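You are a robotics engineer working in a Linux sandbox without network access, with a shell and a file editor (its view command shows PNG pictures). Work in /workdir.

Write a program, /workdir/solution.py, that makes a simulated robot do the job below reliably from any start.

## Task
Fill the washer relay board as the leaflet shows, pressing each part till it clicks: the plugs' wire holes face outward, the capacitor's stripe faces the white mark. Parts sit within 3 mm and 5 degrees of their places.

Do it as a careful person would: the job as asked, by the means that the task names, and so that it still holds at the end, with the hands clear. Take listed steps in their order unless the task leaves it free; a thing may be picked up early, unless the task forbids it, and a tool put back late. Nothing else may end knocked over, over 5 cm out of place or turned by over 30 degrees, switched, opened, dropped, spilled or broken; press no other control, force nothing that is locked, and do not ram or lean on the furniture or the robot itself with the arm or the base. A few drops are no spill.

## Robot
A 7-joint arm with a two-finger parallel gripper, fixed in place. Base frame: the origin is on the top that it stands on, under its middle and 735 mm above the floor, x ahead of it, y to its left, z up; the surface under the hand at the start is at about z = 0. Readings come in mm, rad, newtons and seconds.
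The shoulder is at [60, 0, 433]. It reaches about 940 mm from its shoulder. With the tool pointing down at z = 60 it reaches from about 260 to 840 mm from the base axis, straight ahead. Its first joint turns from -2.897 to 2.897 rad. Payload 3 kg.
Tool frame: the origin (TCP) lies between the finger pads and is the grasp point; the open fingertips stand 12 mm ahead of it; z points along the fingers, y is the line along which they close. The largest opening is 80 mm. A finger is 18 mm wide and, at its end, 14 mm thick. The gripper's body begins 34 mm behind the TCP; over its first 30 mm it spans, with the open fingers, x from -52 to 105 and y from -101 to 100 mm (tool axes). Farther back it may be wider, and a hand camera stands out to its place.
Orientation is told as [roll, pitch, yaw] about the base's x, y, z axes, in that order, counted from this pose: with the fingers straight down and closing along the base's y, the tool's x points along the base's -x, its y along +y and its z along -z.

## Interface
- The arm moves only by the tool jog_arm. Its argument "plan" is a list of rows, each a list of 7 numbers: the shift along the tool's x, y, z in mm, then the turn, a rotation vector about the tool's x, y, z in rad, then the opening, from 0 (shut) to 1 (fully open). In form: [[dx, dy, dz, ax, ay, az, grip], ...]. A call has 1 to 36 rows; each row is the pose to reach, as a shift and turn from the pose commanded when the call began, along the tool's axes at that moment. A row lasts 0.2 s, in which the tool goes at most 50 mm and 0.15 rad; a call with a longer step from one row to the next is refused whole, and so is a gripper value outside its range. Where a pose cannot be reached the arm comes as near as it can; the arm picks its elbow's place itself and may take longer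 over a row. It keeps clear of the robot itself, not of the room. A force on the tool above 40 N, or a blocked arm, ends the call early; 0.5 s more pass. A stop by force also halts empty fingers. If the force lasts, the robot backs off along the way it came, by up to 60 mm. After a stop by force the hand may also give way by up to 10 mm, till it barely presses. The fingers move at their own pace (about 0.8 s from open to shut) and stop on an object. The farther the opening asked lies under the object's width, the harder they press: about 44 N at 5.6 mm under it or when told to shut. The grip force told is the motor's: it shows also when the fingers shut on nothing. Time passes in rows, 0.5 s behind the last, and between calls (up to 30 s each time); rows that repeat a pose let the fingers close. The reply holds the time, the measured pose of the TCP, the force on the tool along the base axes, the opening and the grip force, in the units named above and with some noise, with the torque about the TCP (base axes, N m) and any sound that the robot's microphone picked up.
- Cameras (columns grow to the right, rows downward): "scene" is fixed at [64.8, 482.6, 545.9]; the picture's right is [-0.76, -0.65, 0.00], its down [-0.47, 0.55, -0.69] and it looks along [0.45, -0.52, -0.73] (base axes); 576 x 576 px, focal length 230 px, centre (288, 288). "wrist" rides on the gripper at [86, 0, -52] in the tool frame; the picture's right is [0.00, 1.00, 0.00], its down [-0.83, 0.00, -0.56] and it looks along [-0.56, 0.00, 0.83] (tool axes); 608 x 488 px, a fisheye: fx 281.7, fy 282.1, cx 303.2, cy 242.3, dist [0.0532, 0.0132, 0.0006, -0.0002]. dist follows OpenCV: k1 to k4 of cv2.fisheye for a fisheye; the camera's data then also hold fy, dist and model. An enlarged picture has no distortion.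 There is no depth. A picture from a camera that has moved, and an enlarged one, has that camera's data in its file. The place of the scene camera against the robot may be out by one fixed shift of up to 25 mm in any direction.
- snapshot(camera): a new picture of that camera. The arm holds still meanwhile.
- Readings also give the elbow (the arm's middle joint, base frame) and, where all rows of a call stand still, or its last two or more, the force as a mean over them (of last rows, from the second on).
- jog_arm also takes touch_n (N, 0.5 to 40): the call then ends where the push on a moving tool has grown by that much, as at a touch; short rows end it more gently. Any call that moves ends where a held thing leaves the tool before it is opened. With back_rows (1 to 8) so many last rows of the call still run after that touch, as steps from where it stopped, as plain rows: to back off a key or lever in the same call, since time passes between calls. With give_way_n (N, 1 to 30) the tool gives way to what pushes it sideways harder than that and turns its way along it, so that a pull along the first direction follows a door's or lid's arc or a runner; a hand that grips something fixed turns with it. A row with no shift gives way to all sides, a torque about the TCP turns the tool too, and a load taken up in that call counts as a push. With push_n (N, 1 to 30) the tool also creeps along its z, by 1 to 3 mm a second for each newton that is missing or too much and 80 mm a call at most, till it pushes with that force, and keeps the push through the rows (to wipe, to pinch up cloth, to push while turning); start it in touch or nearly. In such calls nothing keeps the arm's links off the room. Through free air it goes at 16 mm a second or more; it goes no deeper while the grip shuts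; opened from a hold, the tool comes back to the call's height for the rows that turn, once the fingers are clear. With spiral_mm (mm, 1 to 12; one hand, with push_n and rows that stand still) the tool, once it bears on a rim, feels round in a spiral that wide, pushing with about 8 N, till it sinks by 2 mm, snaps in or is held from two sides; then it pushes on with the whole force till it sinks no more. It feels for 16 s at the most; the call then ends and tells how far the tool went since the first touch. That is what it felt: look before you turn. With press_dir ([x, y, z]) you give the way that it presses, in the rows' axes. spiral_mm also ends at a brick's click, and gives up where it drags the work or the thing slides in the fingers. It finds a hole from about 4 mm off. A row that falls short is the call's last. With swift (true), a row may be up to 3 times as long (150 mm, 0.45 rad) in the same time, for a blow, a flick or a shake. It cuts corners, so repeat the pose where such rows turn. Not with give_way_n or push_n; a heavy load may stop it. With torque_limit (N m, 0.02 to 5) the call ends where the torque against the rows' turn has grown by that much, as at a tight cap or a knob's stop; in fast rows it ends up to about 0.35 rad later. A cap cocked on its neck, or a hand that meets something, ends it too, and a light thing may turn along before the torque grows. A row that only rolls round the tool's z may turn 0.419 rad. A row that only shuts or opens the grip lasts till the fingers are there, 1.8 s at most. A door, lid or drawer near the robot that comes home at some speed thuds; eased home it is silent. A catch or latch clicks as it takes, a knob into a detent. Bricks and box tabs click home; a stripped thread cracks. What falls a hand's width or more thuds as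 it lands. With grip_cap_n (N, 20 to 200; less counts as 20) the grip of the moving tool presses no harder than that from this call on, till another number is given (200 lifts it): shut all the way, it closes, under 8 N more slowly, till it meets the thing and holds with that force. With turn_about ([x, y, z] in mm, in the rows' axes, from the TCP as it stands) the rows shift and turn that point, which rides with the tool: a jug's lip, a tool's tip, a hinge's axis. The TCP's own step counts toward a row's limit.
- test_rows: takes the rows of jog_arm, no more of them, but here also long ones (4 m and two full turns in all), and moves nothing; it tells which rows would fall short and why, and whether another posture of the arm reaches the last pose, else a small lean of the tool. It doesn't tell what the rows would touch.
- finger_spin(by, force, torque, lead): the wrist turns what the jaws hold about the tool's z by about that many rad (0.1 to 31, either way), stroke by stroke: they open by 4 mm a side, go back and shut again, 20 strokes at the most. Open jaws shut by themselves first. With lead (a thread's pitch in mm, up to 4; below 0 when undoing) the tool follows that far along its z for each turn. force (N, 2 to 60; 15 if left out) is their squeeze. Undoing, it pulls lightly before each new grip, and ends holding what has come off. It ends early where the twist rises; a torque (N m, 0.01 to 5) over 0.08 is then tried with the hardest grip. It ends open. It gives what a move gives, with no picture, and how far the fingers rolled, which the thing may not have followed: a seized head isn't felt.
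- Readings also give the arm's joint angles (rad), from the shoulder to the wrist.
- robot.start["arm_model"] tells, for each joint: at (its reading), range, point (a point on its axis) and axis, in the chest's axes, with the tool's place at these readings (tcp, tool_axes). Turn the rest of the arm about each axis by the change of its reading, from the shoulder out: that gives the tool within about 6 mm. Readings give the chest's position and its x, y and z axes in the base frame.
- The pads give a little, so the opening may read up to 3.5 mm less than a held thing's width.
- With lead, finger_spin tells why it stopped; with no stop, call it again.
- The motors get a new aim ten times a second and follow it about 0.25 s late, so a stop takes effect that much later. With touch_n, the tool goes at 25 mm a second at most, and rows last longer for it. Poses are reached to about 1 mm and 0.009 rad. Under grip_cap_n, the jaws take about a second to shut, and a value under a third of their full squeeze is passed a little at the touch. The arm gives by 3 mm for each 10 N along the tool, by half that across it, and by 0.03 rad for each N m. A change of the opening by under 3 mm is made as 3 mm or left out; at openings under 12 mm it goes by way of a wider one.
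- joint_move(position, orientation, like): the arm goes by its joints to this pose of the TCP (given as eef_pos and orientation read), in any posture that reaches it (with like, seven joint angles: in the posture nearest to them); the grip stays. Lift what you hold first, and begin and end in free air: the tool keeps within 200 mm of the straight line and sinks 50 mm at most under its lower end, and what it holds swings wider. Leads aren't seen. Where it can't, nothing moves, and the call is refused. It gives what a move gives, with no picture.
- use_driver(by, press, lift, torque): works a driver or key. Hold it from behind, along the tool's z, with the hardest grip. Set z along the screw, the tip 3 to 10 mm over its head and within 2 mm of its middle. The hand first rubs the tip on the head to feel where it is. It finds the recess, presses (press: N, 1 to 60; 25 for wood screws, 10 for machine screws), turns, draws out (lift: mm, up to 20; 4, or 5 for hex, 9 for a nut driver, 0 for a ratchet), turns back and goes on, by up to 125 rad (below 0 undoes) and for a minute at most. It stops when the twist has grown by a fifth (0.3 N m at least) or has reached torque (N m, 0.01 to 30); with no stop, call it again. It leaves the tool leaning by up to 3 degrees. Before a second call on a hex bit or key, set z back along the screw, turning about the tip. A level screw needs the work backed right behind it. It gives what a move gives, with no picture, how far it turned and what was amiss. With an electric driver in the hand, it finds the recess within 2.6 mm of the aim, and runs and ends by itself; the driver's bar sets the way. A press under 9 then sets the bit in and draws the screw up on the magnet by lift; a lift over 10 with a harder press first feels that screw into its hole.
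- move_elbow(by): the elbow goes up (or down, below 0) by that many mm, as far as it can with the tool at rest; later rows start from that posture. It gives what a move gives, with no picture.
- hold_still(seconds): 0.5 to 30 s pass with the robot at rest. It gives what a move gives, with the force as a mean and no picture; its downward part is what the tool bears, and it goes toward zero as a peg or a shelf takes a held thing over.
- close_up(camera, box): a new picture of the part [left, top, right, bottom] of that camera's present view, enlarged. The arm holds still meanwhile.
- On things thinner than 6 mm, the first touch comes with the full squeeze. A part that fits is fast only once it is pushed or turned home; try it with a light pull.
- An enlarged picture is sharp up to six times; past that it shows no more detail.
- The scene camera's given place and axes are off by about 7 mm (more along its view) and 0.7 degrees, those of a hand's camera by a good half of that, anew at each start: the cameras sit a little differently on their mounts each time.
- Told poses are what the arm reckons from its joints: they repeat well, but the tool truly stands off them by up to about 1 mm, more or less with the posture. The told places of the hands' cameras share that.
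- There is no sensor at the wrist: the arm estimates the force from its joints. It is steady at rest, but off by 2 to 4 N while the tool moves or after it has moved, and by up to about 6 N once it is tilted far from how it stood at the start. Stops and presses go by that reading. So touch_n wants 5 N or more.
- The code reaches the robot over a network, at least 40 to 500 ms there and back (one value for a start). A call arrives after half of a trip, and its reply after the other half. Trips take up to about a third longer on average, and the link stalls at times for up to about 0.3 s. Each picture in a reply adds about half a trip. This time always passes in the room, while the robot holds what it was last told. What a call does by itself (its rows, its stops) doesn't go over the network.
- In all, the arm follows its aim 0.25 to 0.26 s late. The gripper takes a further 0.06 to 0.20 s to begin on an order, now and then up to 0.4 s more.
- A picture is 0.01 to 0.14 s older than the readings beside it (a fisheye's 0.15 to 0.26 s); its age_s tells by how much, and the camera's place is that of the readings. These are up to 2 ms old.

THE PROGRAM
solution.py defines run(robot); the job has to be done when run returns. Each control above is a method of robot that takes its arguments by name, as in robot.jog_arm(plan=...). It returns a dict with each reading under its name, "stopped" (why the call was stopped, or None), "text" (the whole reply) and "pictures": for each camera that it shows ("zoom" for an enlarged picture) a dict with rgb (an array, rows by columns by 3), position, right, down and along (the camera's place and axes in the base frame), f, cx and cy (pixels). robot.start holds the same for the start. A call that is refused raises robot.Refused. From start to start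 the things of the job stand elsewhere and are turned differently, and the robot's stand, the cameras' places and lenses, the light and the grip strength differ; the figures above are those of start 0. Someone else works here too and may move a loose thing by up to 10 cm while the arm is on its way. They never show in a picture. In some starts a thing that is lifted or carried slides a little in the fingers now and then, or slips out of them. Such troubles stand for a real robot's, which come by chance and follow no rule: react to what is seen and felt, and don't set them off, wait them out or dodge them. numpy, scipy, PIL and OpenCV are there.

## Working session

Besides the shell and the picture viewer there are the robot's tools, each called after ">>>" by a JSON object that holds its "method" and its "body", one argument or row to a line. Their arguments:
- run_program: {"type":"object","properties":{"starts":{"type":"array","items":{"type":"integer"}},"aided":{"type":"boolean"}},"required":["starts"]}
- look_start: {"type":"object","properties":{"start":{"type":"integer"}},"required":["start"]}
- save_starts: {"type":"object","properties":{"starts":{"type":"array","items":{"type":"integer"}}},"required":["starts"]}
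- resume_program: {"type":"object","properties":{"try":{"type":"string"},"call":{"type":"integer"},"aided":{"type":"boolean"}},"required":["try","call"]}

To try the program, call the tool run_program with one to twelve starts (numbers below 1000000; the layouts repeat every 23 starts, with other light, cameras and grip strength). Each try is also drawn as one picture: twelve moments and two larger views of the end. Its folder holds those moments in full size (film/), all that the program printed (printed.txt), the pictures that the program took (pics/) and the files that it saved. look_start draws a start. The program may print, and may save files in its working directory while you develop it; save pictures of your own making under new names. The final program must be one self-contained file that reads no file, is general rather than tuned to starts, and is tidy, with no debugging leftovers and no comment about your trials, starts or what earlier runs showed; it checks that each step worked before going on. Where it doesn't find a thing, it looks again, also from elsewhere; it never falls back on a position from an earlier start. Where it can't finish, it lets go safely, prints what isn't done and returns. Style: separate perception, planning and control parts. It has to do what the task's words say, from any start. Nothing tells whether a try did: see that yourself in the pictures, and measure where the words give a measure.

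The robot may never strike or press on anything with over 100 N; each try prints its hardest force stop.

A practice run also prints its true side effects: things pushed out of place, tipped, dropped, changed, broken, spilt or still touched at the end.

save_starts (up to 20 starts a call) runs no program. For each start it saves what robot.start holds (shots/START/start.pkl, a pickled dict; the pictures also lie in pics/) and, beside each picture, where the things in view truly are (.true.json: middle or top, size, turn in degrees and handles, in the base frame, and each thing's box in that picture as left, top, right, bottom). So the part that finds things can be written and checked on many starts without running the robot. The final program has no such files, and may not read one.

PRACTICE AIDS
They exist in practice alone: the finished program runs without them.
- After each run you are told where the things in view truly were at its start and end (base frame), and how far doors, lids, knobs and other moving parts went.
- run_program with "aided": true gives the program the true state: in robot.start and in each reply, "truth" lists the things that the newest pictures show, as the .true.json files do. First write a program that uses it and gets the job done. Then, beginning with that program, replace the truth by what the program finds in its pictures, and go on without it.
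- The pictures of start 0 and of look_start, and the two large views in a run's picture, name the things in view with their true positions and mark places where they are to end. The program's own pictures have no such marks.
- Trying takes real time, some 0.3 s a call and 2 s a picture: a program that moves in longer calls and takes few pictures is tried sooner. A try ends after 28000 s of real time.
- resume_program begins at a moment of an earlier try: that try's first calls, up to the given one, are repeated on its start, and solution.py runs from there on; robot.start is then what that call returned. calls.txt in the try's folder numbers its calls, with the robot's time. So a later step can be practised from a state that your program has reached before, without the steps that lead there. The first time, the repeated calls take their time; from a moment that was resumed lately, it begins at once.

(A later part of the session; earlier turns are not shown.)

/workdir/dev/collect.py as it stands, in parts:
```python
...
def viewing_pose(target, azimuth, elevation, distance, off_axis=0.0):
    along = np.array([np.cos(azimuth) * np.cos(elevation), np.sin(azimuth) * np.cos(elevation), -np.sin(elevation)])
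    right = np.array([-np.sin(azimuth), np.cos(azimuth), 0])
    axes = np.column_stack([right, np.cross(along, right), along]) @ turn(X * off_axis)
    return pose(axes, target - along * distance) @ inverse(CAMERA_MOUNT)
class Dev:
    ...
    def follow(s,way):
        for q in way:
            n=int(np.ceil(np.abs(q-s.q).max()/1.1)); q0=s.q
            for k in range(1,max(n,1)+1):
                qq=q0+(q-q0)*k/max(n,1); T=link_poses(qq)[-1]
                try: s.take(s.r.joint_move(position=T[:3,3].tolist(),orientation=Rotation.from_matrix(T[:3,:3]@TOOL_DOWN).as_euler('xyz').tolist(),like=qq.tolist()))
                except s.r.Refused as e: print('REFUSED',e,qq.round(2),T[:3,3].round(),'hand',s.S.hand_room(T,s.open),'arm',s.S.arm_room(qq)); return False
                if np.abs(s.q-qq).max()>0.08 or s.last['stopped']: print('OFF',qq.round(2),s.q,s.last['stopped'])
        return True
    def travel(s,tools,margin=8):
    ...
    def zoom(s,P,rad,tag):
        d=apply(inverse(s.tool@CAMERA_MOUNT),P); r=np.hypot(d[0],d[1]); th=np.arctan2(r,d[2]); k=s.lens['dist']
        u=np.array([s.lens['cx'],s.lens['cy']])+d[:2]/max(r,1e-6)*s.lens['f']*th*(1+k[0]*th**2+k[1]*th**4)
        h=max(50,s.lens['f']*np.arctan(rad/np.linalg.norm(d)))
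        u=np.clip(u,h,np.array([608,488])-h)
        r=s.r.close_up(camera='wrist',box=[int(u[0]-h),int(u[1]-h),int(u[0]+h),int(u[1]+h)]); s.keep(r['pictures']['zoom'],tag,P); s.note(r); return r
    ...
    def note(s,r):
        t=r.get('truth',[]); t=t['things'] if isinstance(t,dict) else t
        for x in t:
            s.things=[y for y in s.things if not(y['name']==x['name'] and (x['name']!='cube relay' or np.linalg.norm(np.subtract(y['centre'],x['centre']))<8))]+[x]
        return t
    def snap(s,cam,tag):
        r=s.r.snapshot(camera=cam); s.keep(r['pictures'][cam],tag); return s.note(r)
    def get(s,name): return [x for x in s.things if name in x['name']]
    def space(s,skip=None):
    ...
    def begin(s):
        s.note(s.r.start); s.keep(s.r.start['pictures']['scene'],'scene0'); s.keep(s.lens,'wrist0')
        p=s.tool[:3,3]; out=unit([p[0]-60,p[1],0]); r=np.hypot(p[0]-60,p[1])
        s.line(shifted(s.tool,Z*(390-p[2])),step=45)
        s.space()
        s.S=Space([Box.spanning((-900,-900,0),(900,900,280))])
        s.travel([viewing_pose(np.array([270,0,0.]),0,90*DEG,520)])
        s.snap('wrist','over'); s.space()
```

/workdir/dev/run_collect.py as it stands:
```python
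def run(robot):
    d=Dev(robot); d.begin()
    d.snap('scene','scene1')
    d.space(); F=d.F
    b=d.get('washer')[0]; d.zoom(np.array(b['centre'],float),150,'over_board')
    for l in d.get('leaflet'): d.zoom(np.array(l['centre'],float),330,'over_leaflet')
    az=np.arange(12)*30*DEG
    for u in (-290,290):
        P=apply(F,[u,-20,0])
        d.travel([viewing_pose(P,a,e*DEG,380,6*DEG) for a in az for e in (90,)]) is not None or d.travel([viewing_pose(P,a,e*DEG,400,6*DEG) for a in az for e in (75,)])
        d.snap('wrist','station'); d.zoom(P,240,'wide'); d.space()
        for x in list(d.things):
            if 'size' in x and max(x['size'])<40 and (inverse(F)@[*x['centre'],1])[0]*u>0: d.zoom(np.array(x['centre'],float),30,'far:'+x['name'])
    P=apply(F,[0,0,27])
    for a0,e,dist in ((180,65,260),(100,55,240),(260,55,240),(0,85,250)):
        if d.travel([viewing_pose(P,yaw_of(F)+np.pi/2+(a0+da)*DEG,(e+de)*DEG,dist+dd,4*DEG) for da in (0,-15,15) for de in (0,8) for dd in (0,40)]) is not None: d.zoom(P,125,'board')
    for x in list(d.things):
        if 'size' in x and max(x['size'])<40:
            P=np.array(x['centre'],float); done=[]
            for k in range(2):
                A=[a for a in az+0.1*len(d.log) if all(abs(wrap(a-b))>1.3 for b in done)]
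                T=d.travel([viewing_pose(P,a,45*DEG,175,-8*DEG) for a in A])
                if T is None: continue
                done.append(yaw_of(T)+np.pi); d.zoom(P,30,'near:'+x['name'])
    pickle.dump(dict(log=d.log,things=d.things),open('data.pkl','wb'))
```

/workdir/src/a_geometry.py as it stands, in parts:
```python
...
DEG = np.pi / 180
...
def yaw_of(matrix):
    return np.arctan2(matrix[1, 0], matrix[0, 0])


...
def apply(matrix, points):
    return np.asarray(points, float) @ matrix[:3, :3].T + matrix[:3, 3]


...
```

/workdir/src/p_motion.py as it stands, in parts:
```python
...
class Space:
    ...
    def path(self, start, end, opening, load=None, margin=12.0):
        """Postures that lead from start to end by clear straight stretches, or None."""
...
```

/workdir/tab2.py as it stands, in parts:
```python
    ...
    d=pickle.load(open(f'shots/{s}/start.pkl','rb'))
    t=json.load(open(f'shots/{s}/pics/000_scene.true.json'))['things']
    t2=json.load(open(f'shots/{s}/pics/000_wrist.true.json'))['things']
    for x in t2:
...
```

>>> {"method": "run_program", "body": {
  "starts": [113,114],
  "aided": true
}}

```text
start 113: the program crashed; ended at 6 s after 5 calls; force stops 0; side effects: none; picture: runs/009_start113/film.png
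truly, at the start (base frame, mm): small transformer middle [-9.0, 377.0, 22.0], turned -45.0 degrees; can capacitor middle [331.0, 81.0, 18.0], turned 159.0 degrees; heat sink middle [-76.0, 370.0, 17.0], turned -49.0 degrees; heater relay middle [409.0, -80.0, 16.0], turned 19.0 degrees; cube relay middle [21.0, 402.0, 17.0], turned 137.0 degrees; cube relay middle [35.0, 332.0, 20.0], turned 135.0 degrees; cube relay middle [418.0, -25.0, 17.0], turned 171.0 degrees; round buzzer middle [76.0, 354.0, 17.0], turned -16.0 degrees; fuse carrier middle [363.0, 49.0, 15.0], turned -36.0 degrees; red terminal plug middle [403.0, -177.0, 7.0], turned -60.0 degrees; white terminal plug middle [-157.0, 319.0, 7.0], turned -22.0 degrees; blue terminal plug middle [253.0, 45.0, 16.0], turned 124.0 degrees; yellow towel middle [527.0, -161.0, 24.0], its own corners [[481.0, -89.0, 3.0], [584.0, -113.0, 5.0], [656.0, -245.0, 13.0], [498.0, -99.0, 40.0]], 24% lying open; insulating tape middle [771.0, -276.0, 235.0], turned 45.0 degrees; insulating tape middle [827.0, -332.0, 235.0], turned 45.0 degrees; relay board leaflet middle [588.0, 81.0, 133.0], turned -38.0 degrees
truly, at the end (base frame, mm): small transformer middle [-9.0, 377.0, 22.0], turned -45.0 degrees; can capacitor middle [331.0, 81.0, 18.0], turned 159.0 degrees; heat sink middle [-76.0, 370.0, 17.0], turned -49.0 degrees; heater relay middle [409.0, -80.0, 16.0], turned 19.0 degrees; cube relay middle [21.0, 402.0, 17.0], turned 137.0 degrees; cube relay middle [35.0, 332.0, 20.0], turned 135.0 degrees; cube relay middle [418.0, -25.0, 17.0], turned 171.0 degrees; round buzzer middle [76.0, 354.0, 17.0], turned -16.0 degrees; fuse carrier middle [363.0, 49.0, 15.0], turned -36.0 degrees; red terminal plug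 middle [403.0, -177.0, 7.0], turned -60.0 degrees; white terminal plug middle [-157.0, 319.0, 7.0], turned -22.0 degrees; blue terminal plug middle [253.0, 45.0, 16.0], turned 124.0 degrees; relay board leaflet middle [588.0, 81.0, 133.0], turned -38.0 degrees
line 1.4 [500.0, -244.1, 390.5] [0.002, 0.0, -0.002] F [0.0, 0.6, 1.9] w 80.0 0.1  []
Traceback (most recent call last):
  File "solution.py", line 463, in run
    d.space(); F=d.F
                 ^^^
AttributeError: 'Dev' object has no attribute 'F'

start 114: the program ran to its end; ended at 182 s after 113 calls; force stops 0; side effects: none; picture: runs/009_start114/film.png
truly, at the start (base frame, mm): small transformer middle [250.0, 449.0, 22.0], turned 157.0 degrees; can capacitor middle [244.0, -3.0, 18.0], turned -18.0 degrees; heat sink middle [198.0, 410.0, 22.0], turned 0.0 degrees; heater relay middle [260.0, -105.0, 20.0], turned 0.0 degrees; cube relay middle [303.0, 499.0, 17.0], turned -79.0 degrees; cube relay middle [253.0, 513.0, 17.0], turned 81.0 degrees; cube relay middle [291.0, -56.0, 17.0], turned 68.0 degrees; round buzzer middle [198.0, 345.0, 17.0], turned 90.0 degrees; fuse carrier middle [194.0, -86.0, 15.0], turned -104.0 degrees; red terminal plug middle [218.0, -134.0, 16.0], turned 67.0 degrees; white terminal plug middle [213.0, 519.0, 16.0], turned -107.0 degrees; blue terminal plug middle [168.0, 53.0, 16.0], turned -148.0 degrees; relay board leaflet middle [503.0, -165.0, 133.0], turned -97.0 degrees; washer relay board middle [230.0, 185.0, 22.0], turned -90.0 degrees; relay fixture plate middle [230.0, 185.0, 13.0], turned -90.0 degrees
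truly, at the end (base frame, mm): small transformer middle [250.0, 449.0, 22.0], turned 157.0 degrees; can capacitor middle [244.0, -3.0, 18.0], turned -18.0 degrees; heat sink middle [198.0, 410.0, 22.0], turned 0.0 degrees; heater relay middle [260.0, -105.0, 20.0], turned 0.0 degrees; cube relay middle [303.0, 499.0, 17.0], turned -79.0 degrees; cube relay middle [253.0, 513.0, 17.0], turned 81.0 degrees; cube relay middle [291.0, -56.0, 17.0], turned 68.0 degrees; round buzzer middle [198.0, 345.0, 17.0], turned 90.0 degrees; fuse carrier middle [194.0, -86.0, 15.0], turned -104.0 degrees; red terminal plug middle [218.0, -134.0, 16.0], turned 67.0 degrees; white terminal plug middle [213.0, 519.0, 16.0], turned -107.0 degrees; blue terminal plug middle [168.0, 53.0, 16.0], turned -148.0 degrees; washer relay board middle [230.0, 185.0, 22.0], turned -90.0 degrees; relay fixture plate middle [230.0, 185.0, 13.0], turned -90.0 degrees; yellow towel middle [259.0, -287.0, 24.0], its own corners [[277.0, -203.0, 3.0], [333.0, -293.0, 5.0], [291.0, -437.0, 13.0], [282.0, -222.0, 40.0]], 24% lying open; relay board leaflet middle [503.0, -165.0, 133.0], turned -97.0 degrees
line 1.4 [472.1, 110.9, 390.4] [0.0, 0.0, 0.0] F [-1.0, -1.1, 1.3] w 80.0 0.0  []
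OFF [ 0.93 -0.03 -0.4   2.77  1.57  0.33  1.05] [ 0.766 -0.024 -0.225  2.772  1.585  0.328  1.049] None
OFF [ 1.51  0.18 -0.65  2.75  0.41 -0.22  1.39] [ 1.426  0.176 -0.536  2.733  0.536 -0.225  1.274] None
OFF [ 1.46  0.21 -0.72  2.74 -0.58 -0.24  1.28] [ 1.401  0.197 -0.62   2.758 -0.377 -0.237  1.11 ] None
OFF [ 1.71  0.58 -0.08  2.32  2.06 -0.31 -0.83] [ 1.67   0.569 -0.031  2.342  1.96  -0.319 -0.733] None
OFF [ 0.41  0.5  -0.27  2.66  2.53 -0.24 -0.33] [ 0.391  0.49  -0.234  2.67   2.461 -0.239 -0.248] None
OFF [ 0.1   0.23 -0.28  2.88  0.34  0.39 -3.28] [ 0.007  0.222 -0.206  2.882  0.291  0.382 -3.241] None
NO WAY 0 [179. -66. 118.]
NO WAY 0 [166.  78. 119.]
```

```bash
cd /workdir; python3 - <<'E'
import json
fix={4:([230,-115],-90),5:([230,-115],-90),13:([230,-15],-90),1:([209,117],-45)}
tab={}
for s in range(23):
    t=json.load(open(f'shots/{s}/pics/000_scene.true.json'))['things']+json.load(open(f'shots/{s}/pics/000_wrist.true.json'))['things']
    b=[x for x in t if 'washer' in x['name']]
    c,y=(b[0]['centre'][:2],b[0]['yaw']) if b else fix[s]
    for x in t:
        if x['name'] in('can capacitor','blue terminal plug'): tab[tuple(x['centre'][:2])]=(c,y,s)
open('dev/layouts.py','w').write('LAY='+repr(tab)+'\n')
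E
python3 - <<'E'
p='/workdir/dev/collect.py'; s=open(p).read()
s=s.replace("        s.snap('wrist','over'); s.space()","""        s.snap('wrist','over')
        c,y,_=[LAY[tuple(x['centre'][:2])] for x in s.things if tuple(x['centre'][:2]) in LAY][0]
        s.note({'truth':[dict(name='relay fixture plate',centre=[*c,13],yaw=y),dict(name='washer relay board',centre=[*c,22],yaw=y)]}); s.space()""")
open(p,'w').write(s)
E
sed -i "s/if np.abs(s.q-qq).max()>0.08/if np.abs(s.q-qq).max()>0.3/" dev/collect.py
cat src/a_geometry.py src/b_robot.py src/p_motion.py dev/layouts.py dev/collect.py dev/run_collect.py > solution.py; ls -la runs/009_start114 | head; cat > dev/data.py <<'E'
import pickle,cv2,numpy as np,glob
def load(f):
    d=pickle.load(open(f,'rb'))
    for e in d['log']: e['pic']['rgb']=cv2.imdecode(np.frombuffer(e['pic']['rgb'],np.uint8),1)
    return d
def sheet(ims,cols,S,out='/tmp/a.png',labels=None):
    rows=(len(ims)+cols-1)//cols; M=np.zeros((rows*S,cols*S,3),np.uint8)
    for k,i in enumerate(ims):
        s=S/max(i.shape[:2]); i=cv2.resize(np.ascontiguousarray(i),None,fx=s,fy=s,interpolation=cv2.INTER_AREA)[:S,:S].copy()
        if labels: cv2.putText(i,str(labels[k]),(2,12),0,.42,(255,0,255),1)
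        M[k//cols*S:k//cols*S+i.shape[0],k%cols*S:k%cols*S+i.shape[1]]=i
    cv2.imwrite(out,M[...,::-1])
E
python3 - <<'E'
import sys; sys.path.insert(0,'/workdir/dev')
from data import *
d=load('/workdir/runs/009_start114/data.pkl')
L=[e for e in d['log'] if ':' not in e['tag']][2:]
sheet([e['pic']['rgb'] for e in L],4,380,labels=[e['tag'] for e in L])
E
```

```text
total 19476
drwxr-xr-x  4 agent agent     4096 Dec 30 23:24 .
drwxr-xr-x 10 agent agent     4096 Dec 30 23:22 ..
-rw-r--r--  1 agent agent     2322 Jan  1  1970 calls.txt
-rw-r--r--  1 agent agent 18739335 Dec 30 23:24 data.pkl
drwxr-xr-x  2 agent agent     4096 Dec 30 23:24 film
-rw-r--r--  1 agent agent  1149914 Jan  1  1970 film.png
drwxr-xr-x  2 agent agent     4096 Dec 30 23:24 pics
-rw-r--r--  1 agent agent      758 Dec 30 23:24 printed.txt
-rw-r--r--  1 agent agent    23870 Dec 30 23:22 solution.py
```

View /tmp/a.png

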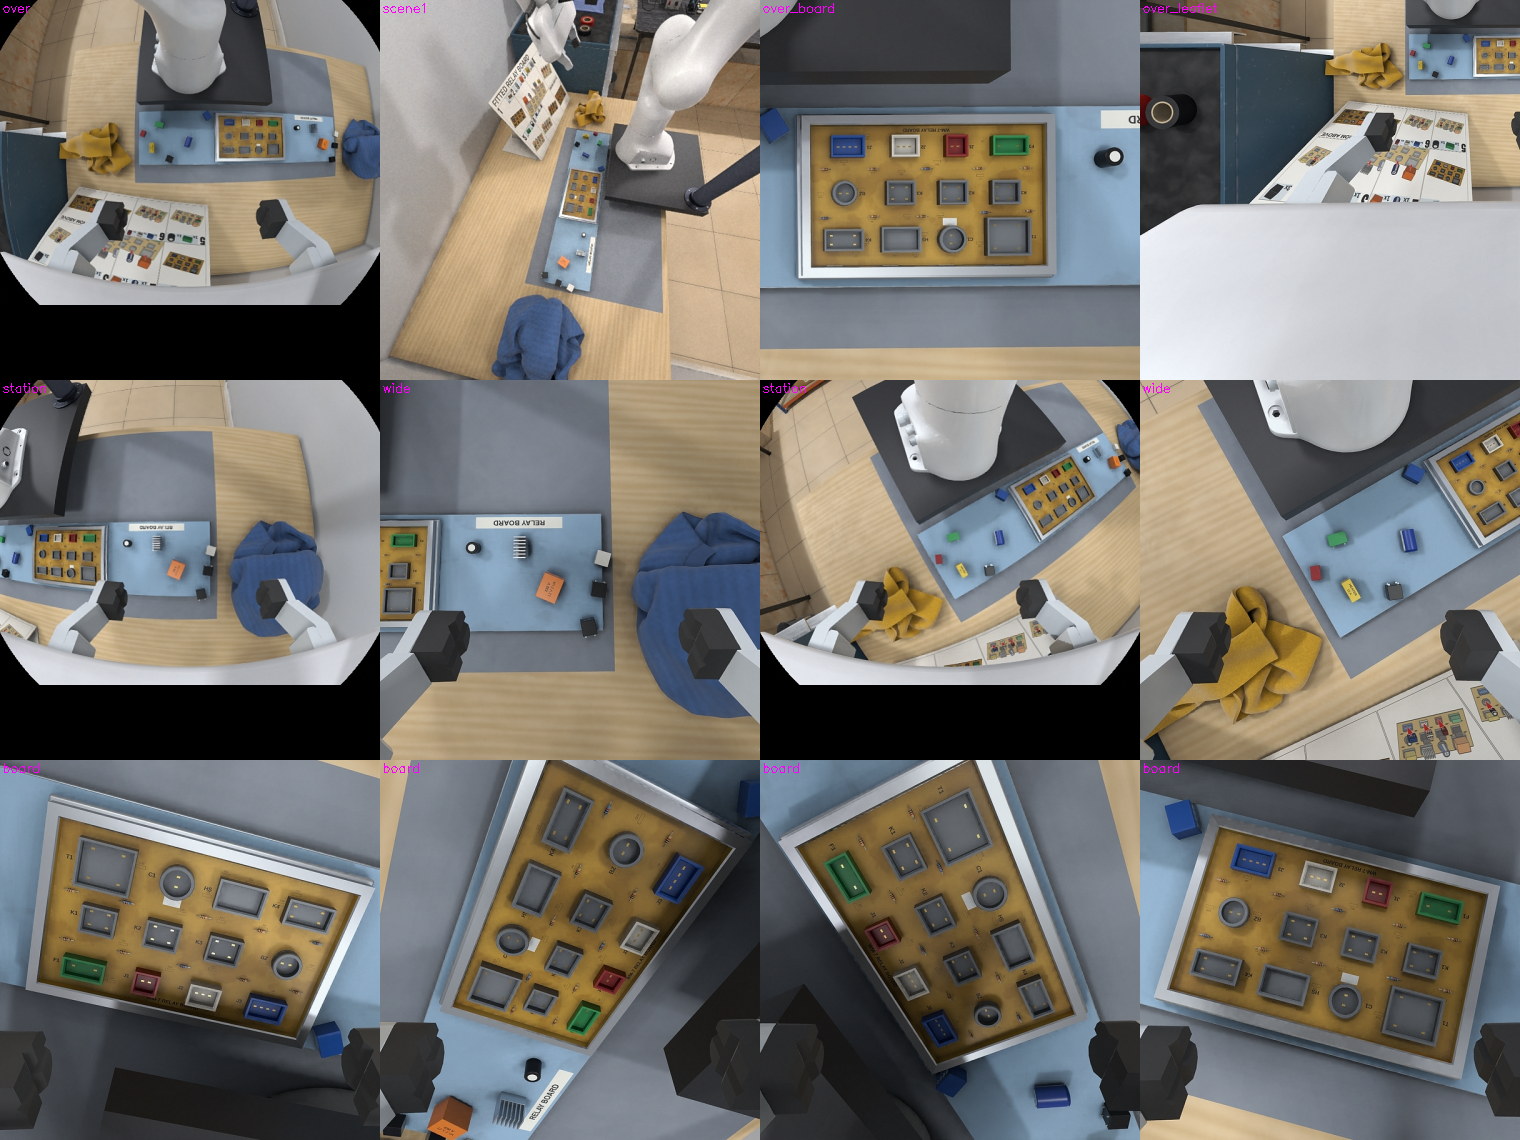

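```bash
cd /workdir; df -h . | tail -1; python3 - <<'E'
p='/workdir/dev/run_collect.py'; s=open(p).read()
s=s.replace("    for l in d.get('leaflet'): d.zoom(np.array(l['centre'],float),330,'over_leaflet')\n","""    for u in (250,-250):
        P=apply(F,[u,130,0])
        d.travel([viewing_pose(P,yaw_of(F)-np.pi/2+a*DEG,e*DEG,520,5*DEG) for a in (0,-30,30) for e in (90,100)]); d.snap('wrist','map'); d.space()
""").replace("380,6*DEG","380,12*DEG").replace("    d.snap('scene','scene1')\n","")
open(p,'w').write(s)
E
cat src/a_geometry.py src/b_robot.py src/p_motion.py dev/layouts.py dev/collect.py dev/run_collect.py > solution.py
```

```text
/dev/vda        252G  1.5G   80G   2% /
```

>>> {"method": "run_program", "body": {
  "starts": [92,93,94,95,96,97,98,99,100,101,102],
  "aided": true
}}

```text
start 92: the program ran to its end; ended at 164 s after 119 calls; force stops 0; side effects: none; picture: runs/010_start92/film.png
truly, at the start (base frame, mm): small transformer middle [62.0, 306.0, 22.0], turned -45.0 degrees; can capacitor middle [393.0, 18.0, 18.0], turned 61.0 degrees; heat sink middle [98.0, 272.0, 17.0], turned -152.0 degrees; heater relay middle [457.0, -131.0, 16.0], turned -10.0 degrees; cube relay middle [153.0, 306.0, 8.0], turned 158.0 degrees; cube relay middle [-10.0, 332.0, 11.0], turned -154.0 degrees; cube relay middle [398.0, -125.0, 17.0], turned 77.0 degrees; round buzzer middle [101.0, 350.0, 8.0], turned -19.0 degrees; fuse carrier middle [380.0, -100.0, 18.0], turned 45.0 degrees; red terminal plug middle [451.0, -208.0, 7.0], turned -64.0 degrees; white terminal plug middle [-29.0, 298.0, 7.0], turned -137.0 degrees; blue terminal plug middle [398.0, -52.0, 16.0], turned -136.0 degrees; yellow towel middle [598.0, -232.0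, 24.0], its own corners [[551.0, -160.0, 3.0], [655.0, -183.0, 5.0], [727.0, -315.0, 13.0], [569.0, -170.0, 40.0]], 24% lying open; relay board leaflet middle [655.0, 54.0, 133.0], turned -33.0 degrees; insulating tape middle [841.0, -346.0, 235.0], turned 45.0 degrees
truly, at the end (base frame, mm): small transformer middle [62.0, 306.0, 22.0], turned -45.0 degrees; can capacitor middle [393.0, 18.0, 18.0], turned 61.0 degrees; heat sink middle [98.0, 272.0, 17.0], turned -152.0 degrees; heater relay middle [457.0, -131.0, 16.0], turned -10.0 degrees; cube relay middle [153.0, 306.0, 8.0], turned 158.0 degrees; cube relay middle [-10.0, 332.0, 11.0], turned -154.0 degrees; cube relay middle [398.0, -125.0, 17.0], turned 77.0 degrees; round buzzer middle [101.0, 350.0, 8.0], turned -19.0 degrees; fuse carrier middle [380.0, -100.0, 18.0], turned 45.0 degrees; red terminal plug middle [451.0, -208.0, 7.0], turned -64.0 degrees; white terminal plug middle [-29.0, 298.0, 7.0], turned -137.0 degrees; blue terminal plug middle [398.0, -52.0, 16.0], turned -136.0 degrees; washer relay board middle [244.0, 81.0, 22.0], turned -45.0 degrees; relay fixture plate middle [244.0, 81.0, 13.0], turned -45.0 degrees; relay board leaflet middle [655.0, 54.0, 133.0], turned -33.0 degrees; yellow towel middle [598.0, -232.0, 24.0], its own corners [[551.0, -160.0, 3.0], [655.0, -183.0, 5.0], [727.0, -315.0, 13.0], [569.0, -170.0, 40.0]], 24% lying open
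line 1.1 [451.6, -175.8, 390.3] [0.0, 0.0, 0.0] F [0.3, -0.8, 0.1] w 80.1 0.1  []
OFF [ 0.68  0.01 -0.12  2.78  2.57 -0.24  1.02] [ 1.028  0.01  -0.476  2.782  2.585 -0.237  0.997] None
NO WAY 0 [213. 125. 167.]

start 93: the program ran to its end; ended at 129 s after 105 calls; force stops 0; side effects: none; picture: runs/010_start93/film.png
truly, at the start (base frame, mm): small transformer middle [44.0, 330.0, 22.0], turned 128.0 degrees; can capacitor middle [313.0, 40.0, 18.0], turned 131.0 degrees; heat sink middle [-76.0, 330.0, 12.0], turned -156.0 degrees; heater relay middle [418.0, -146.0, 16.0], turned -81.0 degrees; cube relay middle [117.0, 251.0, 20.0], turned 135.0 degrees; cube relay middle [71.0, 297.0, 20.0], turned 135.0 degrees; cube relay middle [369.0, -75.0, 17.0], turned 39.0 degrees; fuse carrier middle [474.0, -78.0, 15.0], turned 16.0 degrees; red terminal plug middle [410.0, -97.0, 16.0], turned 21.0 degrees; white terminal plug middle [-29.0, 375.0, 7.0], turned -132.0 degrees; blue terminal plug middle [311.0, -55.0, 16.0], turned -76.0 degrees; yellow towel middle [562.0, -197.0, 24.0], its own corners [[516.0, -125.0, 3.0], [619.0, -148.0, 5.0], [692.0, -280.0, 13.0], [534.0, -134.0, 40.0]], 24% lying open; insulating tape middle [806.0, -311.0, 235.0], turned 45.0 degrees; relay board leaflet middle [660.0, 113.0, 133.0], turned -55.0 degrees
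truly, at the end (base frame, mm): small transformer middle [44.0, 330.0, 22.0], turned 128.0 degrees; can capacitor middle [313.0, 40.0, 18.0], turned 131.0 degrees; heat sink middle [-76.0, 330.0, 12.0], turned -156.0 degrees; heater relay middle [418.0, -146.0, 16.0], turned -81.0 degrees; cube relay middle [117.0, 251.0, 20.0], turned 135.0 degrees; cube relay middle [71.0, 297.0, 20.0], turned 135.0 degrees; cube relay middle [369.0, -75.0, 17.0], turned 39.0 degrees; fuse carrier middle [474.0, -78.0, 15.0], turned 16.0 degrees; red terminal plug middle [410.0, -97.0, 16.0], turned 21.0 degrees; white terminal plug middle [-29.0, 375.0, 7.0], turned -132.0 degrees; blue terminal plug middle [311.0, -55.0, 16.0], turned -76.0 degrees; washer relay board middle [209.0, 117.0, 22.0], turned -45.0 degrees; relay fixture plate middle [209.0, 117.0, 13.0], turned -45.0 degrees; yellow towel middle [562.0, -197.0, 24.0], its own corners [[516.0, -125.0, 3.0], [619.0, -148.0, 5.0], [692.0, -280.0, 13.0], [534.0, -134.0, 40.0]], 24% lying open; relay board leaflet middle [660.0, 113.0, 133.0], turned -55.0 degrees
line 1.0 [457.8, -164.5, 390.4] [0.0, -0.002, -0.002] F [0.7, 0.3, -1.2] w 80.0 0.0  []
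NO WAY 0 [236. 144. 192.]
NO WAY 0 [ 93. 258. 123.]

start 94: the program ran to its end; ended at 170 s after 125 calls; force stops 0; side effects: none; picture: runs/010_start94/film.png
truly, at the start (base frame, mm): small transformer middle [493.0, 164.0, 22.0], turned -131.0 degrees; can capacitor middle [220.0, -134.0, 18.0], turned -40.0 degrees; heat sink middle [547.0, 184.0, 17.0], turned -40.0 degrees; heater relay middle [50.0, -255.0, 16.0], turned 141.0 degrees; cube relay middle [507.0, 70.0, 17.0], turned -46.0 degrees; cube relay middle [515.0, 205.0, 17.0], turned -161.0 degrees; cube relay middle [159.0, -229.0, 17.0], turned 2.0 degrees; round buzzer middle [384.0, 104.0, 17.0], turned 45.0 degrees; fuse carrier middle [111.0, -156.0, 15.0], turned 163.0 degrees; red terminal plug middle [102.0, -262.0, 16.0], turned 71.0 degrees; white terminal plug middle [488.0, 230.0, 16.0], turned 22.0 degrees; blue terminal plug middle [166.0, -145.0, 16.0], turned 10.0 degrees; relay board leaflet middle [292.0, -445.0, 133.0], turned -118.0 degrees; washer relay board middle [293.0, -32.0, 22.0], turned -135.0 degrees; relay fixture plate middle [293.0, -32.0, 13.0], turned -135.0 degrees
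truly, at the end (base frame, mm): small transformer middle [493.0, 164.0, 22.0], turned -131.0 degrees; can capacitor middle [220.0, -134.0, 18.0], turned -40.0 degrees; heat sink middle [547.0, 184.0, 17.0], turned -40.0 degrees; heater relay middle [50.0, -255.0, 16.0], turned 141.0 degrees; cube relay middle [507.0, 70.0, 17.0], turned -46.0 degrees; cube relay middle [159.0, -229.0, 17.0], turned 2.0 degrees; round buzzer middle [384.0, 104.0, 17.0], turned 45.0 degrees; fuse carrier middle [111.0, -156.0, 15.0], turned 163.0 degrees; red terminal plug middle [102.0, -262.0, 16.0], turned 71.0 degrees; white terminal plug middle [488.0, 230.0, 16.0], turned 22.0 degrees; blue terminal plug middle [166.0, -145.0, 16.0], turned 10.0 degrees; washer relay board middle [293.0, -32.0, 22.0], turned -135.0 degrees; relay fixture plate middle [293.0, -32.0, 13.0], turned -135.0 degrees; relay board leaflet middle [292.0, -445.0, 133.0], turned -118.0 degrees; yellow towel middle [-20.0, -386.0, 24.0], its own corners [[52.0, -339.0, 3.0], [29.0, -443.0, 5.0], [-103.0, -515.0, 13.0], [43.0, -357.0, 40.0]], 24% lying open
line 1.2 [412.0, -254.6, 391.0] [0.0, 0.0, 0.0] F [0.7, -1.1, 0.2] w 79.9 0.1  []
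NO WAY 0 [ 121. -133.  118.]

start 95: the program ran to its end; ended at 132 s after 112 calls; force stops 0; side effects: none; picture: runs/010_start95/film.png
truly, at the start (base frame, mm): small transformer middle [7.0, 348.0, 14.0], turned -146.0 degrees; can capacitor middle [381.0, 22.0, 18.0], turned -170.0 degrees; heat sink middle [30.0, 273.0, 17.0], turned 59.0 degrees; heater relay middle [462.0, -191.0, 11.0], turned 44.0 degrees; cube relay middle [130.0, 321.0, 13.0], turned 165.0 degrees; cube relay middle [106.0, 262.0, 20.0], turned 135.0 degrees; cube relay middle [479.0, -52.0, 17.0], turned -51.0 degrees; round buzzer middle [113.0, 360.0, 8.0], turned 144.0 degrees; fuse carrier middle [420.0, -86.0, 15.0], turned 86.0 degrees; red terminal plug middle [426.0, -146.0, 19.0], turned -135.0 degrees; white terminal plug middle [-56.0, 275.0, 7.0], turned 174.0 degrees; blue terminal plug middle [349.0, -40.0, 16.0], turned 108.0 degrees; yellow towel middle [598.0, -232.0, 24.0], its own corners [[551.0, -160.0, 3.0], [655.0, -184.0, 5.0], [727.0, -315.0, 13.0], [569.0, -170.0, 40.0]], 24% lying open; relay board leaflet middle [662.0, 58.0, 133.0], turned -41.0 degrees; insulating tape middle [841.0, -347.0, 235.0], turned 45.0 degrees
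truly, at the end (base frame, mm): small transformer middle [7.0, 348.0, 14.0], turned -146.0 degrees; can capacitor middle [381.0, 22.0, 18.0], turned -170.0 degrees; heat sink middle [30.0, 273.0, 17.0], turned 59.0 degrees; heater relay middle [462.0, -191.0, 11.0], turned 44.0 degrees; cube relay middle [130.0, 321.0, 13.0], turned 165.0 degrees; cube relay middle [106.0, 262.0, 20.0], turned 135.0 degrees; cube relay middle [479.0, -52.0, 17.0], turned -51.0 degrees; round buzzer middle [113.0, 360.0, 8.0], turned 144.0 degrees; fuse carrier middle [420.0, -86.0, 15.0], turned 86.0 degrees; red terminal plug middle [426.0, -146.0, 19.0], turned -135.0 degrees; white terminal plug middle [-56.0, 275.0, 7.0], turned 174.0 degrees; blue terminal plug middle [349.0, -40.0, 16.0], turned 108.0 degrees; washer relay board middle [244.0, 81.0, 22.0], turned -45.0 degrees; relay fixture plate middle [244.0, 81.0, 13.0], turned -45.0 degrees; yellow towel middle [598.0, -232.0, 24.0], its own corners [[551.0, -160.0, 3.0], [655.0, -184.0, 5.0], [727.0, -315.0, 13.0], [569.0, -170.0, 40.0]], 24% lying open; relay board leaflet middle [662.0, 58.0, 133.0], turned -41.0 degrees
line 1.0 [435.6, -213.0, 390.9] [0.0, -0.002, -0.002] F [-0.1, -1.0, 0.0] w 80.0 0.2  []
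OFF [ 0.69  0.   -0.12  2.79  2.55 -0.24  1.03] [ 1.031  0.007 -0.473  2.789  2.555 -0.239  1.03 ] None
NO WAY 0 [213. 125. 167.]
NO WAY 0 [-81. 278. 110.]

start 96: the program ran to its end; ended at 151 s after 119 calls; force stops 0; side effects: none; picture: runs/010_start96/film.png
truly, at the start (base frame, mm): small transformer middle [260.0, 173.0, 22.0], turned -90.0 degrees; can capacitor middle [372.0, -453.0, 9.0], turned -47.0 degrees; heat sink middle [164.0, 233.0, 14.0], turned 24.0 degrees; heater relay middle [98.0, -509.0, 7.0], turned 21.0 degrees; cube relay middle [269.0, 110.0, 17.0], turned -118.0 degrees; cube relay middle [252.0, 241.0, 8.0], turned -126.0 degrees; cube relay middle [260.0, -340.0, 20.0], turned 90.0 degrees; round buzzer middle [198.0, 45.0, 17.0], turned 90.0 degrees; fuse carrier middle [208.0, -330.0, 15.0], turned -48.0 degrees; red terminal plug middle [193.0, -428.0, 16.0], turned -176.0 degrees; white terminal plug middle [213.0, 205.0, 16.0], turned 180.0 degrees; blue terminal plug middle [307.0, -334.0, 16.0], turned 77.0 degrees; yellow towel middle [259.0, -587.0, 24.0], its own corners [[277.0, -503.0, 3.0], [333.0, -593.0, 5.0], [291.0, -737.0, 13.0], [282.0, -522.0, 40.0]], 24% lying open; relay board leaflet middle [547.0, -345.0, 133.0], turned -86.0 degrees; washer relay board middle [230.0, -115.0, 22.0], turned -90.0 degrees; relay fixture plate middle [230.0, -115.0, 13.0], turned -90.0 degrees
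truly, at the end (base frame, mm): small transformer middle [260.0, 173.0, 22.0], turned -90.0 degrees; can capacitor middle [372.0, -453.0, 9.0], turned -47.0 degrees; heat sink middle [164.0, 233.0, 14.0], turned 24.0 degrees; heater relay middle [98.0, -509.0, 7.0], turned 21.0 degrees; cube relay middle [269.0, 110.0, 17.0], turned -118.0 degrees; cube relay middle [260.0, -340.0, 20.0], turned 90.0 degrees; round buzzer middle [198.0, 45.0, 17.0], turned 90.0 degrees; fuse carrier middle [208.0, -330.0, 15.0], turned -48.0 degrees; red terminal plug middle [193.0, -428.0, 16.0], turned -176.0 degrees; white terminal plug middle [213.0, 205.0, 16.0], turned 180.0 degrees; blue terminal plug middle [307.0, -334.0, 16.0], turned 77.0 degrees; relay board leaflet middle [547.0, -345.0, 133.0], turned -86.0 degrees; yellow towel middle [259.0, -587.0, 24.0], its own corners [[277.0, -503.0, 3.0], [333.0, -593.0, 5.0], [291.0, -737.0, 13.0], [282.0, -522.0, 40.0]], 24% lying open; washer relay board middle [230.0, -115.0, 22.0], turned -90.0 degrees; relay fixture plate middle [230.0, -115.0, 13.0], turned -90.0 degrees
line 1.4 [228.3, -428.1, 390.5] [-0.002, -0.002, -0.002] F [-1.6, 0.1, -0.5] w 80.1 0.0  []
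OFF [-0.66  0.58  0.82  2.64  2.62 -0.2   1.82] [-0.614  0.567  0.716  2.611  2.878 -0.195  1.511] None
NO WAY 0 [273. 254. 111.]
NO WAY 0 [179.  62. 120.]

start 97: the program ran to its end; ended at 155 s after 120 calls; force stops 0; side effects: none; picture: runs/010_start97/film.png
truly, at the start (base frame, mm): small transformer middle [213.0, 174.0, 22.0], turned 176.0 degrees; can capacitor middle [249.0, -300.0, 18.0], turned -13.0 degrees; heat sink middle [198.0, 110.0, 22.0], turned 0.0 degrees; heater relay middle [170.0, -400.0, 16.0], turned -131.0 degrees; cube relay middle [298.0, 137.0, 17.0], turned 129.0 degrees; cube relay middle [254.0, 138.0, 17.0], turned 107.0 degrees; cube relay middle [280.0, -374.0, 17.0], turned -2.0 degrees; round buzzer middle [198.0, 45.0, 17.0], turned 90.0 degrees; fuse carrier middle [222.0, -367.0, 15.0], turned -25.0 degrees; red terminal plug middle [263.0, -446.0, 16.0], turned 88.0 degrees; white terminal plug middle [191.0, 238.0, 7.0], turned 101.0 degrees; blue terminal plug middle [268.0, -243.0, 16.0], turned 170.0 degrees; yellow towel middle [259.0, -587.0, 24.0], its own corners [[277.0, -503.0, 3.0], [333.0, -593.0, 5.0], [291.0, -737.0, 13.0], [282.0, -522.0, 40.0]], 24% lying open
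truly, at the end (base frame, mm): small transformer middle [213.0, 174.0, 22.0], turned 176.0 degrees; can capacitor middle [249.0, -300.0, 18.0], turned -13.0 degrees; heat sink middle [198.0, 110.0, 22.0], turned 0.0 degrees; heater relay middle [170.0, -400.0, 16.0], turned -131.0 degrees; cube relay middle [254.0, 138.0, 17.0], turned 107.0 degrees; cube relay middle [280.0, -374.0, 17.0], turned -2.0 degrees; round buzzer middle [198.0, 45.0, 17.0], turned 90.0 degrees; fuse carrier middle [222.0, -367.0, 15.0], turned -25.0 degrees; red terminal plug middle [263.0, -446.0, 16.0], turned 88.0 degrees; blue terminal plug middle [268.0, -243.0, 16.0], turned 170.0 degrees; washer relay board middle [230.0, -115.0, 22.0], turned -90.0 degrees; relay fixture plate middle [230.0, -115.0, 13.0], turned -90.0 degrees; relay board leaflet middle [493.0, -479.0, 133.0], turned -97.0 degrees; yellow towel middle [259.0, -587.0, 24.0], its own corners [[277.0, -503.0, 3.0], [333.0, -593.0, 5.0], [291.0, -737.0, 13.0], [282.0, -522.0, 40.0]], 24% lying open
line 1.3 [23.1, -462.9, 390.5] [0.002, -0.002, -0.005] F [0.3, -0.1, 0.3] w 80.1 0.1  []
NO WAY 0 [199. 135. 125.]
NO WAY 0 [179.  62. 120.]

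start 98: the program ran to its end; ended at 109 s after 95 calls; force stops 0; side effects: none; picture: runs/010_start98/film.png
truly, at the start (base frame, mm): small transformer middle [26.0, 342.0, 22.0], turned -45.0 degrees; can capacitor middle [460.0, -10.0, 15.0], turned 44.0 degrees; heat sink middle [27.0, 253.0, 22.0], turned 45.0 degrees; heater relay middle [427.0, -97.0, 16.0], turned -164.0 degrees; cube relay middle [117.0, 251.0, 20.0], turned 135.0 degrees; cube relay middle [71.0, 297.0, 20.0], turned 135.0 degrees; cube relay middle [459.0, -57.0, 17.0], turned 118.0 degrees; round buzzer middle [75.0, 376.0, 8.0], turned 154.0 degrees; fuse carrier middle [373.0, -74.0, 15.0], turned 13.0 degrees; red terminal plug middle [403.0, -225.0, 7.0], turned 26.0 degrees; white terminal plug middle [-107.0, 309.0, 7.0], turned -62.0 degrees; blue terminal plug middle [351.0, 65.0, 16.0], turned 172.0 degrees; yellow towel middle [562.0, -197.0, 24.0], its own corners [[516.0, -125.0, 3.0], [619.0, -148.0, 5.0], [692.0, -280.0, 13.0], [534.0, -134.0, 40.0]], 24% lying open; relay board leaflet middle [632.0, 85.0, 133.0], turned -61.0 degrees; insulating tape middle [806.0, -311.0, 235.0], turned 45.0 degrees
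truly, at the end (base frame, mm): small transformer middle [26.0, 342.0, 22.0], turned -45.0 degrees; can capacitor middle [460.0, -10.0, 15.0], turned 44.0 degrees; heat sink middle [27.0, 253.0, 22.0], turned 45.0 degrees; heater relay middle [427.0, -97.0, 16.0], turned -164.0 degrees; cube relay middle [117.0, 251.0, 20.0], turned 135.0 degrees; cube relay middle [71.0, 297.0, 20.0], turned 135.0 degrees; cube relay middle [459.0, -57.0, 17.0], turned 118.0 degrees; round buzzer middle [75.0, 376.0, 8.0], turned 154.0 degrees; fuse carrier middle [373.0, -74.0, 15.0], turned 13.0 degrees; white terminal plug middle [-107.0, 309.0, 7.0], turned -62.0 degrees; blue terminal plug middle [351.0, 65.0, 16.0], turned 172.0 degrees; washer relay board middle [209.0, 117.0, 22.0], turned -45.0 degrees; relay fixture plate middle [209.0, 117.0, 13.0], turned -45.0 degrees; relay board leaflet middle [632.0, 85.0, 133.0], turned -61.0 degrees
line 1.0 [459.7, -154.8, 390.5] [-0.002, -0.002, -0.002] F [0.0, 1.0, -0.6] w 79.9 0.1  []
NO WAY 0 [236. 144. 192.]
NO WAY 0 [ 52. 249. 125.]
NO WAY 0 [ 93. 260. 123.]
NO WAY 0 [-132.  304.  110.]

start 99: the program ran to its end; ended at 158 s after 122 calls; force stops 0; side effects: none; picture: runs/010_start99/film.png
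truly, at the start (base frame, mm): small transformer middle [260.0, 173.0, 22.0], turned -90.0 degrees; can capacitor middle [278.0, -284.0, 18.0], turned 16.0 degrees; heat sink middle [198.0, 110.0, 22.0], turned 0.0 degrees; heater relay middle [260.0, -405.0, 20.0], turned 0.0 degrees; cube relay middle [324.0, 118.0, 12.0], turned -46.0 degrees; cube relay middle [260.0, 110.0, 20.0], turned 90.0 degrees; cube relay middle [210.0, -371.0, 17.0], turned 175.0 degrees; round buzzer middle [300.0, 167.0, 17.0], turned 90.0 degrees; fuse carrier middle [304.0, -396.0, 15.0], turned -122.0 degrees; red terminal plug middle [221.0, -436.0, 16.0], turned -122.0 degrees; white terminal plug middle [193.0, 214.0, 16.0], turned -34.0 degrees; blue terminal plug middle [167.0, -294.0, 16.0], turned 134.0 degrees; yellow towel middle [259.0, -587.0, 24.0], its own corners [[277.0, -503.0, 3.0], [333.0, -593.0, 5.0], [291.0, -737.0, 13.0], [282.0, -522.0, 40.0]], 24% lying open; insulating tape middle [350.0, -840.0, 235.0], turned 0.0 degrees; relay board leaflet middle [503.0, -399.0, 133.0], turned -86.0 degrees
truly, at the end (base frame, mm): small transformer middle [260.0, 173.0, 22.0], turned -90.0 degrees; can capacitor middle [278.0, -284.0, 18.0], turned 16.0 degrees; heat sink middle [198.0, 110.0, 22.0], turned 0.0 degrees; heater relay middle [260.0, -405.0, 20.0], turned 0.0 degrees; cube relay middle [324.0, 118.0, 12.0], turned -46.0 degrees; cube relay middle [260.0, 110.0, 20.0], turned 90.0 degrees; cube relay middle [210.0, -371.0, 17.0], turned 175.0 degrees; round buzzer middle [300.0, 167.0, 17.0], turned 90.0 degrees; fuse carrier middle [304.0, -396.0, 15.0], turned -122.0 degrees; red terminal plug middle [221.0, -436.0, 16.0], turned -122.0 degrees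; white terminal plug middle [193.0, 214.0, 16.0], turned -34.0 degrees; blue terminal plug middle [167.0, -294.0, 16.0], turned 134.0 degrees; washer relay board middle [230.0, -115.0, 22.0], turned -90.0 degrees; relay fixture plate middle [230.0, -115.0, 13.0], turned -90.0 degrees; yellow towel middle [259.0, -587.0, 24.0], its own corners [[277.0, -503.0, 3.0], [333.0, -593.0, 5.0], [291.0, -737.0, 13.0], [282.0, -522.0, 40.0]], 24% lying open; relay board leaflet middle [503.0, -399.0, 133.0], turned -86.0 degrees
line 1.1 [203.1, -496.0, 390.3] [0.0, 0.0, 0.0] F [-0.5, -0.4, 0.2] w 80.0 0.0  []
NO WAY 0 [199. 135. 125.]

start 100: the program ran to its end; ended at 155 s after 108 calls; force stops 0; side effects: none; picture: runs/010_start100/film.png
truly, at the start (base frame, mm): small transformer middle [257.0, 216.0, 22.0], turned 87.0 degrees; can capacitor middle [153.0, -304.0, 18.0], turned -73.0 degrees; heat sink middle [239.0, 173.0, 17.0], turned 91.0 degrees; heater relay middle [260.0, -455.0, 14.0], turned -90.0 degrees; cube relay middle [286.0, 99.0, 17.0], turned 90.0 degrees; cube relay middle [212.0, 231.0, 12.0], turned -132.0 degrees; cube relay middle [247.0, -337.0, 17.0], turned 7.0 degrees; round buzzer middle [335.0, 151.0, 8.0], turned -85.0 degrees; fuse carrier middle [230.0, -390.0, 15.0], turned -26.0 degrees; red terminal plug middle [206.0, -444.0, 16.0], turned -28.0 degrees; white terminal plug middle [198.0, 170.0, 19.0], turned -90.0 degrees; blue terminal plug middle [159.0, -266.0, 16.0], turned -169.0 degrees; relay board leaflet middle [548.0, -352.0, 133.0], turned -94.0 degrees; washer relay board middle [230.0, -115.0, 22.0], turned -90.0 degrees; relay fixture plate middle [230.0, -115.0, 13.0], turned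 -90.0 degrees; yellow towel middle [259.0, -587.0, 24.0], its own corners [[277.0, -503.0, 3.0], [333.0, -593.0, 5.0], [291.0, -737.0, 13.0], [282.0, -522.0, 40.0]], 24% lying open
truly, at the end (base frame, mm): small transformer middle [257.0, 216.0, 22.0], turned 87.0 degrees; can capacitor middle [153.0, -304.0, 18.0], turned -73.0 degrees; heater relay middle [260.0, -455.0, 14.0], turned -90.0 degrees; cube relay middle [286.0, 99.0, 17.0], turned 90.0 degrees; cube relay middle [247.0, -337.0, 17.0], turned 7.0 degrees; fuse carrier middle [230.0, -390.0, 15.0], turned -26.0 degrees; red terminal plug middle [206.0, -444.0, 16.0], turned -28.0 degrees; blue terminal plug middle [159.0, -266.0, 16.0], turned -169.0 degrees; washer relay board middle [230.0, -115.0, 22.0], turned -90.0 degrees; relay fixture plate middle [230.0, -115.0, 13.0], turned -90.0 degrees; yellow towel middle [259.0, -587.0, 24.0], its own corners [[277.0, -503.0, 3.0], [333.0, -593.0, 5.0], [291.0, -737.0, 13.0], [282.0, -522.0, 40.0]], 24% lying open; relay board leaflet middle [548.0, -352.0, 133.0], turned -94.0 degrees
line 1.2 [352.4, -298.9, 390.4] [-0.002, -0.002, 0.002] F [-0.3, 0.8, -1.8] w 80.0 0.1  []
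NO WAY 0 [186. 192. 122.]

start 101: the program ran to its end; ended at 167 s after 117 calls; force stops 0; side effects: none; picture: runs/010_start101/film.png
truly, at the start (base frame, mm): small transformer middle [250.0, 219.0, 22.0], turned -161.0 degrees; can capacitor middle [198.0, -303.0, 18.0], turned -72.0 degrees; heat sink middle [177.0, 235.0, 12.0], turned -11.0 degrees; heater relay middle [260.0, -405.0, 20.0], turned 0.0 degrees; cube relay middle [260.0, 45.0, 20.0], turned 90.0 degrees; cube relay middle [230.0, 164.0, 17.0], turned 163.0 degrees; cube relay middle [303.0, -385.0, 17.0], turned 12.0 degrees; round buzzer middle [299.0, 115.0, 17.0], turned 4.0 degrees; fuse carrier middle [179.0, -357.0, 15.0], turned 128.0 degrees; red terminal plug middle [209.0, -414.0, 16.0], turned -3.0 degrees; white terminal plug middle [198.0, 170.0, 19.0], turned -90.0 degrees; blue terminal plug middle [132.0, -295.0, 10.0], turned 66.0 degrees; yellow towel middle [259.0, -587.0, 24.0], its own corners [[277.0, -503.0, 3.0], [333.0, -593.0, 5.0], [291.0, -737.0, 13.0], [282.0, -522.0, 40.0]], 24% lying open; washer relay board middle [230.0, -115.0, 22.0], turned -90.0 degrees; relay board leaflet middle [481.0, -420.0, 133.0], turned -85.0 degrees; relay fixture plate middle [230.0, -115.0, 13.0], turned -90.0 degrees
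truly, at the end (base frame, mm): small transformer middle [250.0, 219.0, 22.0], turned -161.0 degrees; can capacitor middle [198.0, -303.0, 18.0], turned -72.0 degrees; heat sink middle [177.0, 235.0, 12.0], turned -11.0 degrees; heater relay middle [260.0, -405.0, 20.0], turned 0.0 degrees; cube relay middle [260.0, 45.0, 20.0], turned 90.0 degrees; cube relay middle [230.0, 164.0, 17.0], turned 163.0 degrees; cube relay middle [303.0, -385.0, 17.0], turned 12.0 degrees; fuse carrier middle [179.0, -357.0, 15.0], turned 128.0 degrees; red terminal plug middle [209.0, -414.0, 16.0], turned -3.0 degrees; blue terminal plug middle [132.0, -295.0, 10.0], turned 66.0 degrees; washer relay board middle [230.0, -115.0, 22.0], turned -90.0 degrees; relay fixture plate middle [230.0, -115.0, 13.0], turned -90.0 degrees; yellow towel middle [259.0, -587.0, 24.0], its own corners [[277.0, -503.0, 3.0], [333.0, -593.0, 5.0], [291.0, -737.0, 13.0], [282.0, -522.0, 40.0]], 24% lying open; relay board leaflet middle [481.0, -420.0, 133.0], turned -85.0 degrees
line 1.2 [151.1, -369.5, 390.9] [-0.002, 0.0, 0.0] F [0.4, -0.7, -1.3] w 80.0 0.1  []
NO WAY 0 [156. 249. 115.]
NO WAY 0 [188. 193. 122.]

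start 102: the program ran to its end; ended at 171 s after 112 calls; force stops 0; side effects: none; picture: runs/010_start102/film.png
truly, at the start (base frame, mm): small transformer middle [260.0, 73.0, 22.0], turned -90.0 degrees; can capacitor middle [330.0, -565.0, 9.0], turned -33.0 degrees; heat sink middle [188.0, 99.0, 17.0], turned 92.0 degrees; heater relay middle [221.0, -518.0, 16.0], turned -45.0 degrees; cube relay middle [260.0, -55.0, 20.0], turned 90.0 degrees; cube relay middle [260.0, 10.0, 20.0], turned 90.0 degrees; cube relay middle [181.0, -472.0, 17.0], turned -115.0 degrees; round buzzer middle [198.0, -55.0, 17.0], turned 90.0 degrees; fuse carrier middle [198.0, -440.0, 18.0], turned 0.0 degrees; red terminal plug middle [181.0, -539.0, 16.0], turned -58.0 degrees; white terminal plug middle [222.0, 88.0, 16.0], turned -10.0 degrees; blue terminal plug middle [170.0, -399.0, 16.0], turned 123.0 degrees; relay board leaflet middle [516.0, -533.0, 133.0], turned -107.0 degrees; washer relay board middle [230.0, -215.0, 22.0], turned -90.0 degrees; relay fixture plate middle [230.0, -215.0, 13.0], turned -90.0 degrees
truly, at the end (base frame, mm): small transformer middle [260.0, 73.0, 22.0], turned -90.0 degrees; can capacitor middle [330.0, -565.0, 9.0], turned -33.0 degrees; heat sink middle [188.0, 99.0, 17.0], turned 92.0 degrees; heater relay middle [221.0, -518.0, 16.0], turned -45.0 degrees; cube relay middle [260.0, -55.0, 20.0], turned 90.0 degrees; cube relay middle [260.0, 10.0, 20.0], turned 90.0 degrees; cube relay middle [181.0, -472.0, 17.0], turned -115.0 degrees; round buzzer middle [198.0, -55.0, 17.0], turned 90.0 degrees; fuse carrier middle [198.0, -440.0, 18.0], turned 0.0 degrees; red terminal plug middle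 [181.0, -539.0, 16.0], turned -58.0 degrees; white terminal plug middle [222.0, 88.0, 16.0], turned -10.0 degrees; blue terminal plug middle [170.0, -399.0, 16.0], turned 123.0 degrees; washer relay board middle [230.0, -215.0, 22.0], turned -90.0 degrees; relay fixture plate middle [230.0, -215.0, 13.0], turned -90.0 degrees; yellow towel middle [259.0, -687.0, 24.0], its own corners [[277.0, -603.0, 3.0], [333.0, -693.0, 5.0], [291.0, -837.0, 13.0], [282.0, -622.0, 39.0]], 24% lying open; relay board leaflet middle [516.0, -533.0, 133.0], turned -107.0 degrees
line 1.3 [426.5, -322.4, 390.7] [0.0, -0.002, 0.0] F [0.9, -0.3, -1.6] w 80.0 0.1  []
NO WAY 0 [326.  35. 425.]
NO WAY 0 [189. 124. 120.]
NO WAY 0 [190. -31. 120.]
```

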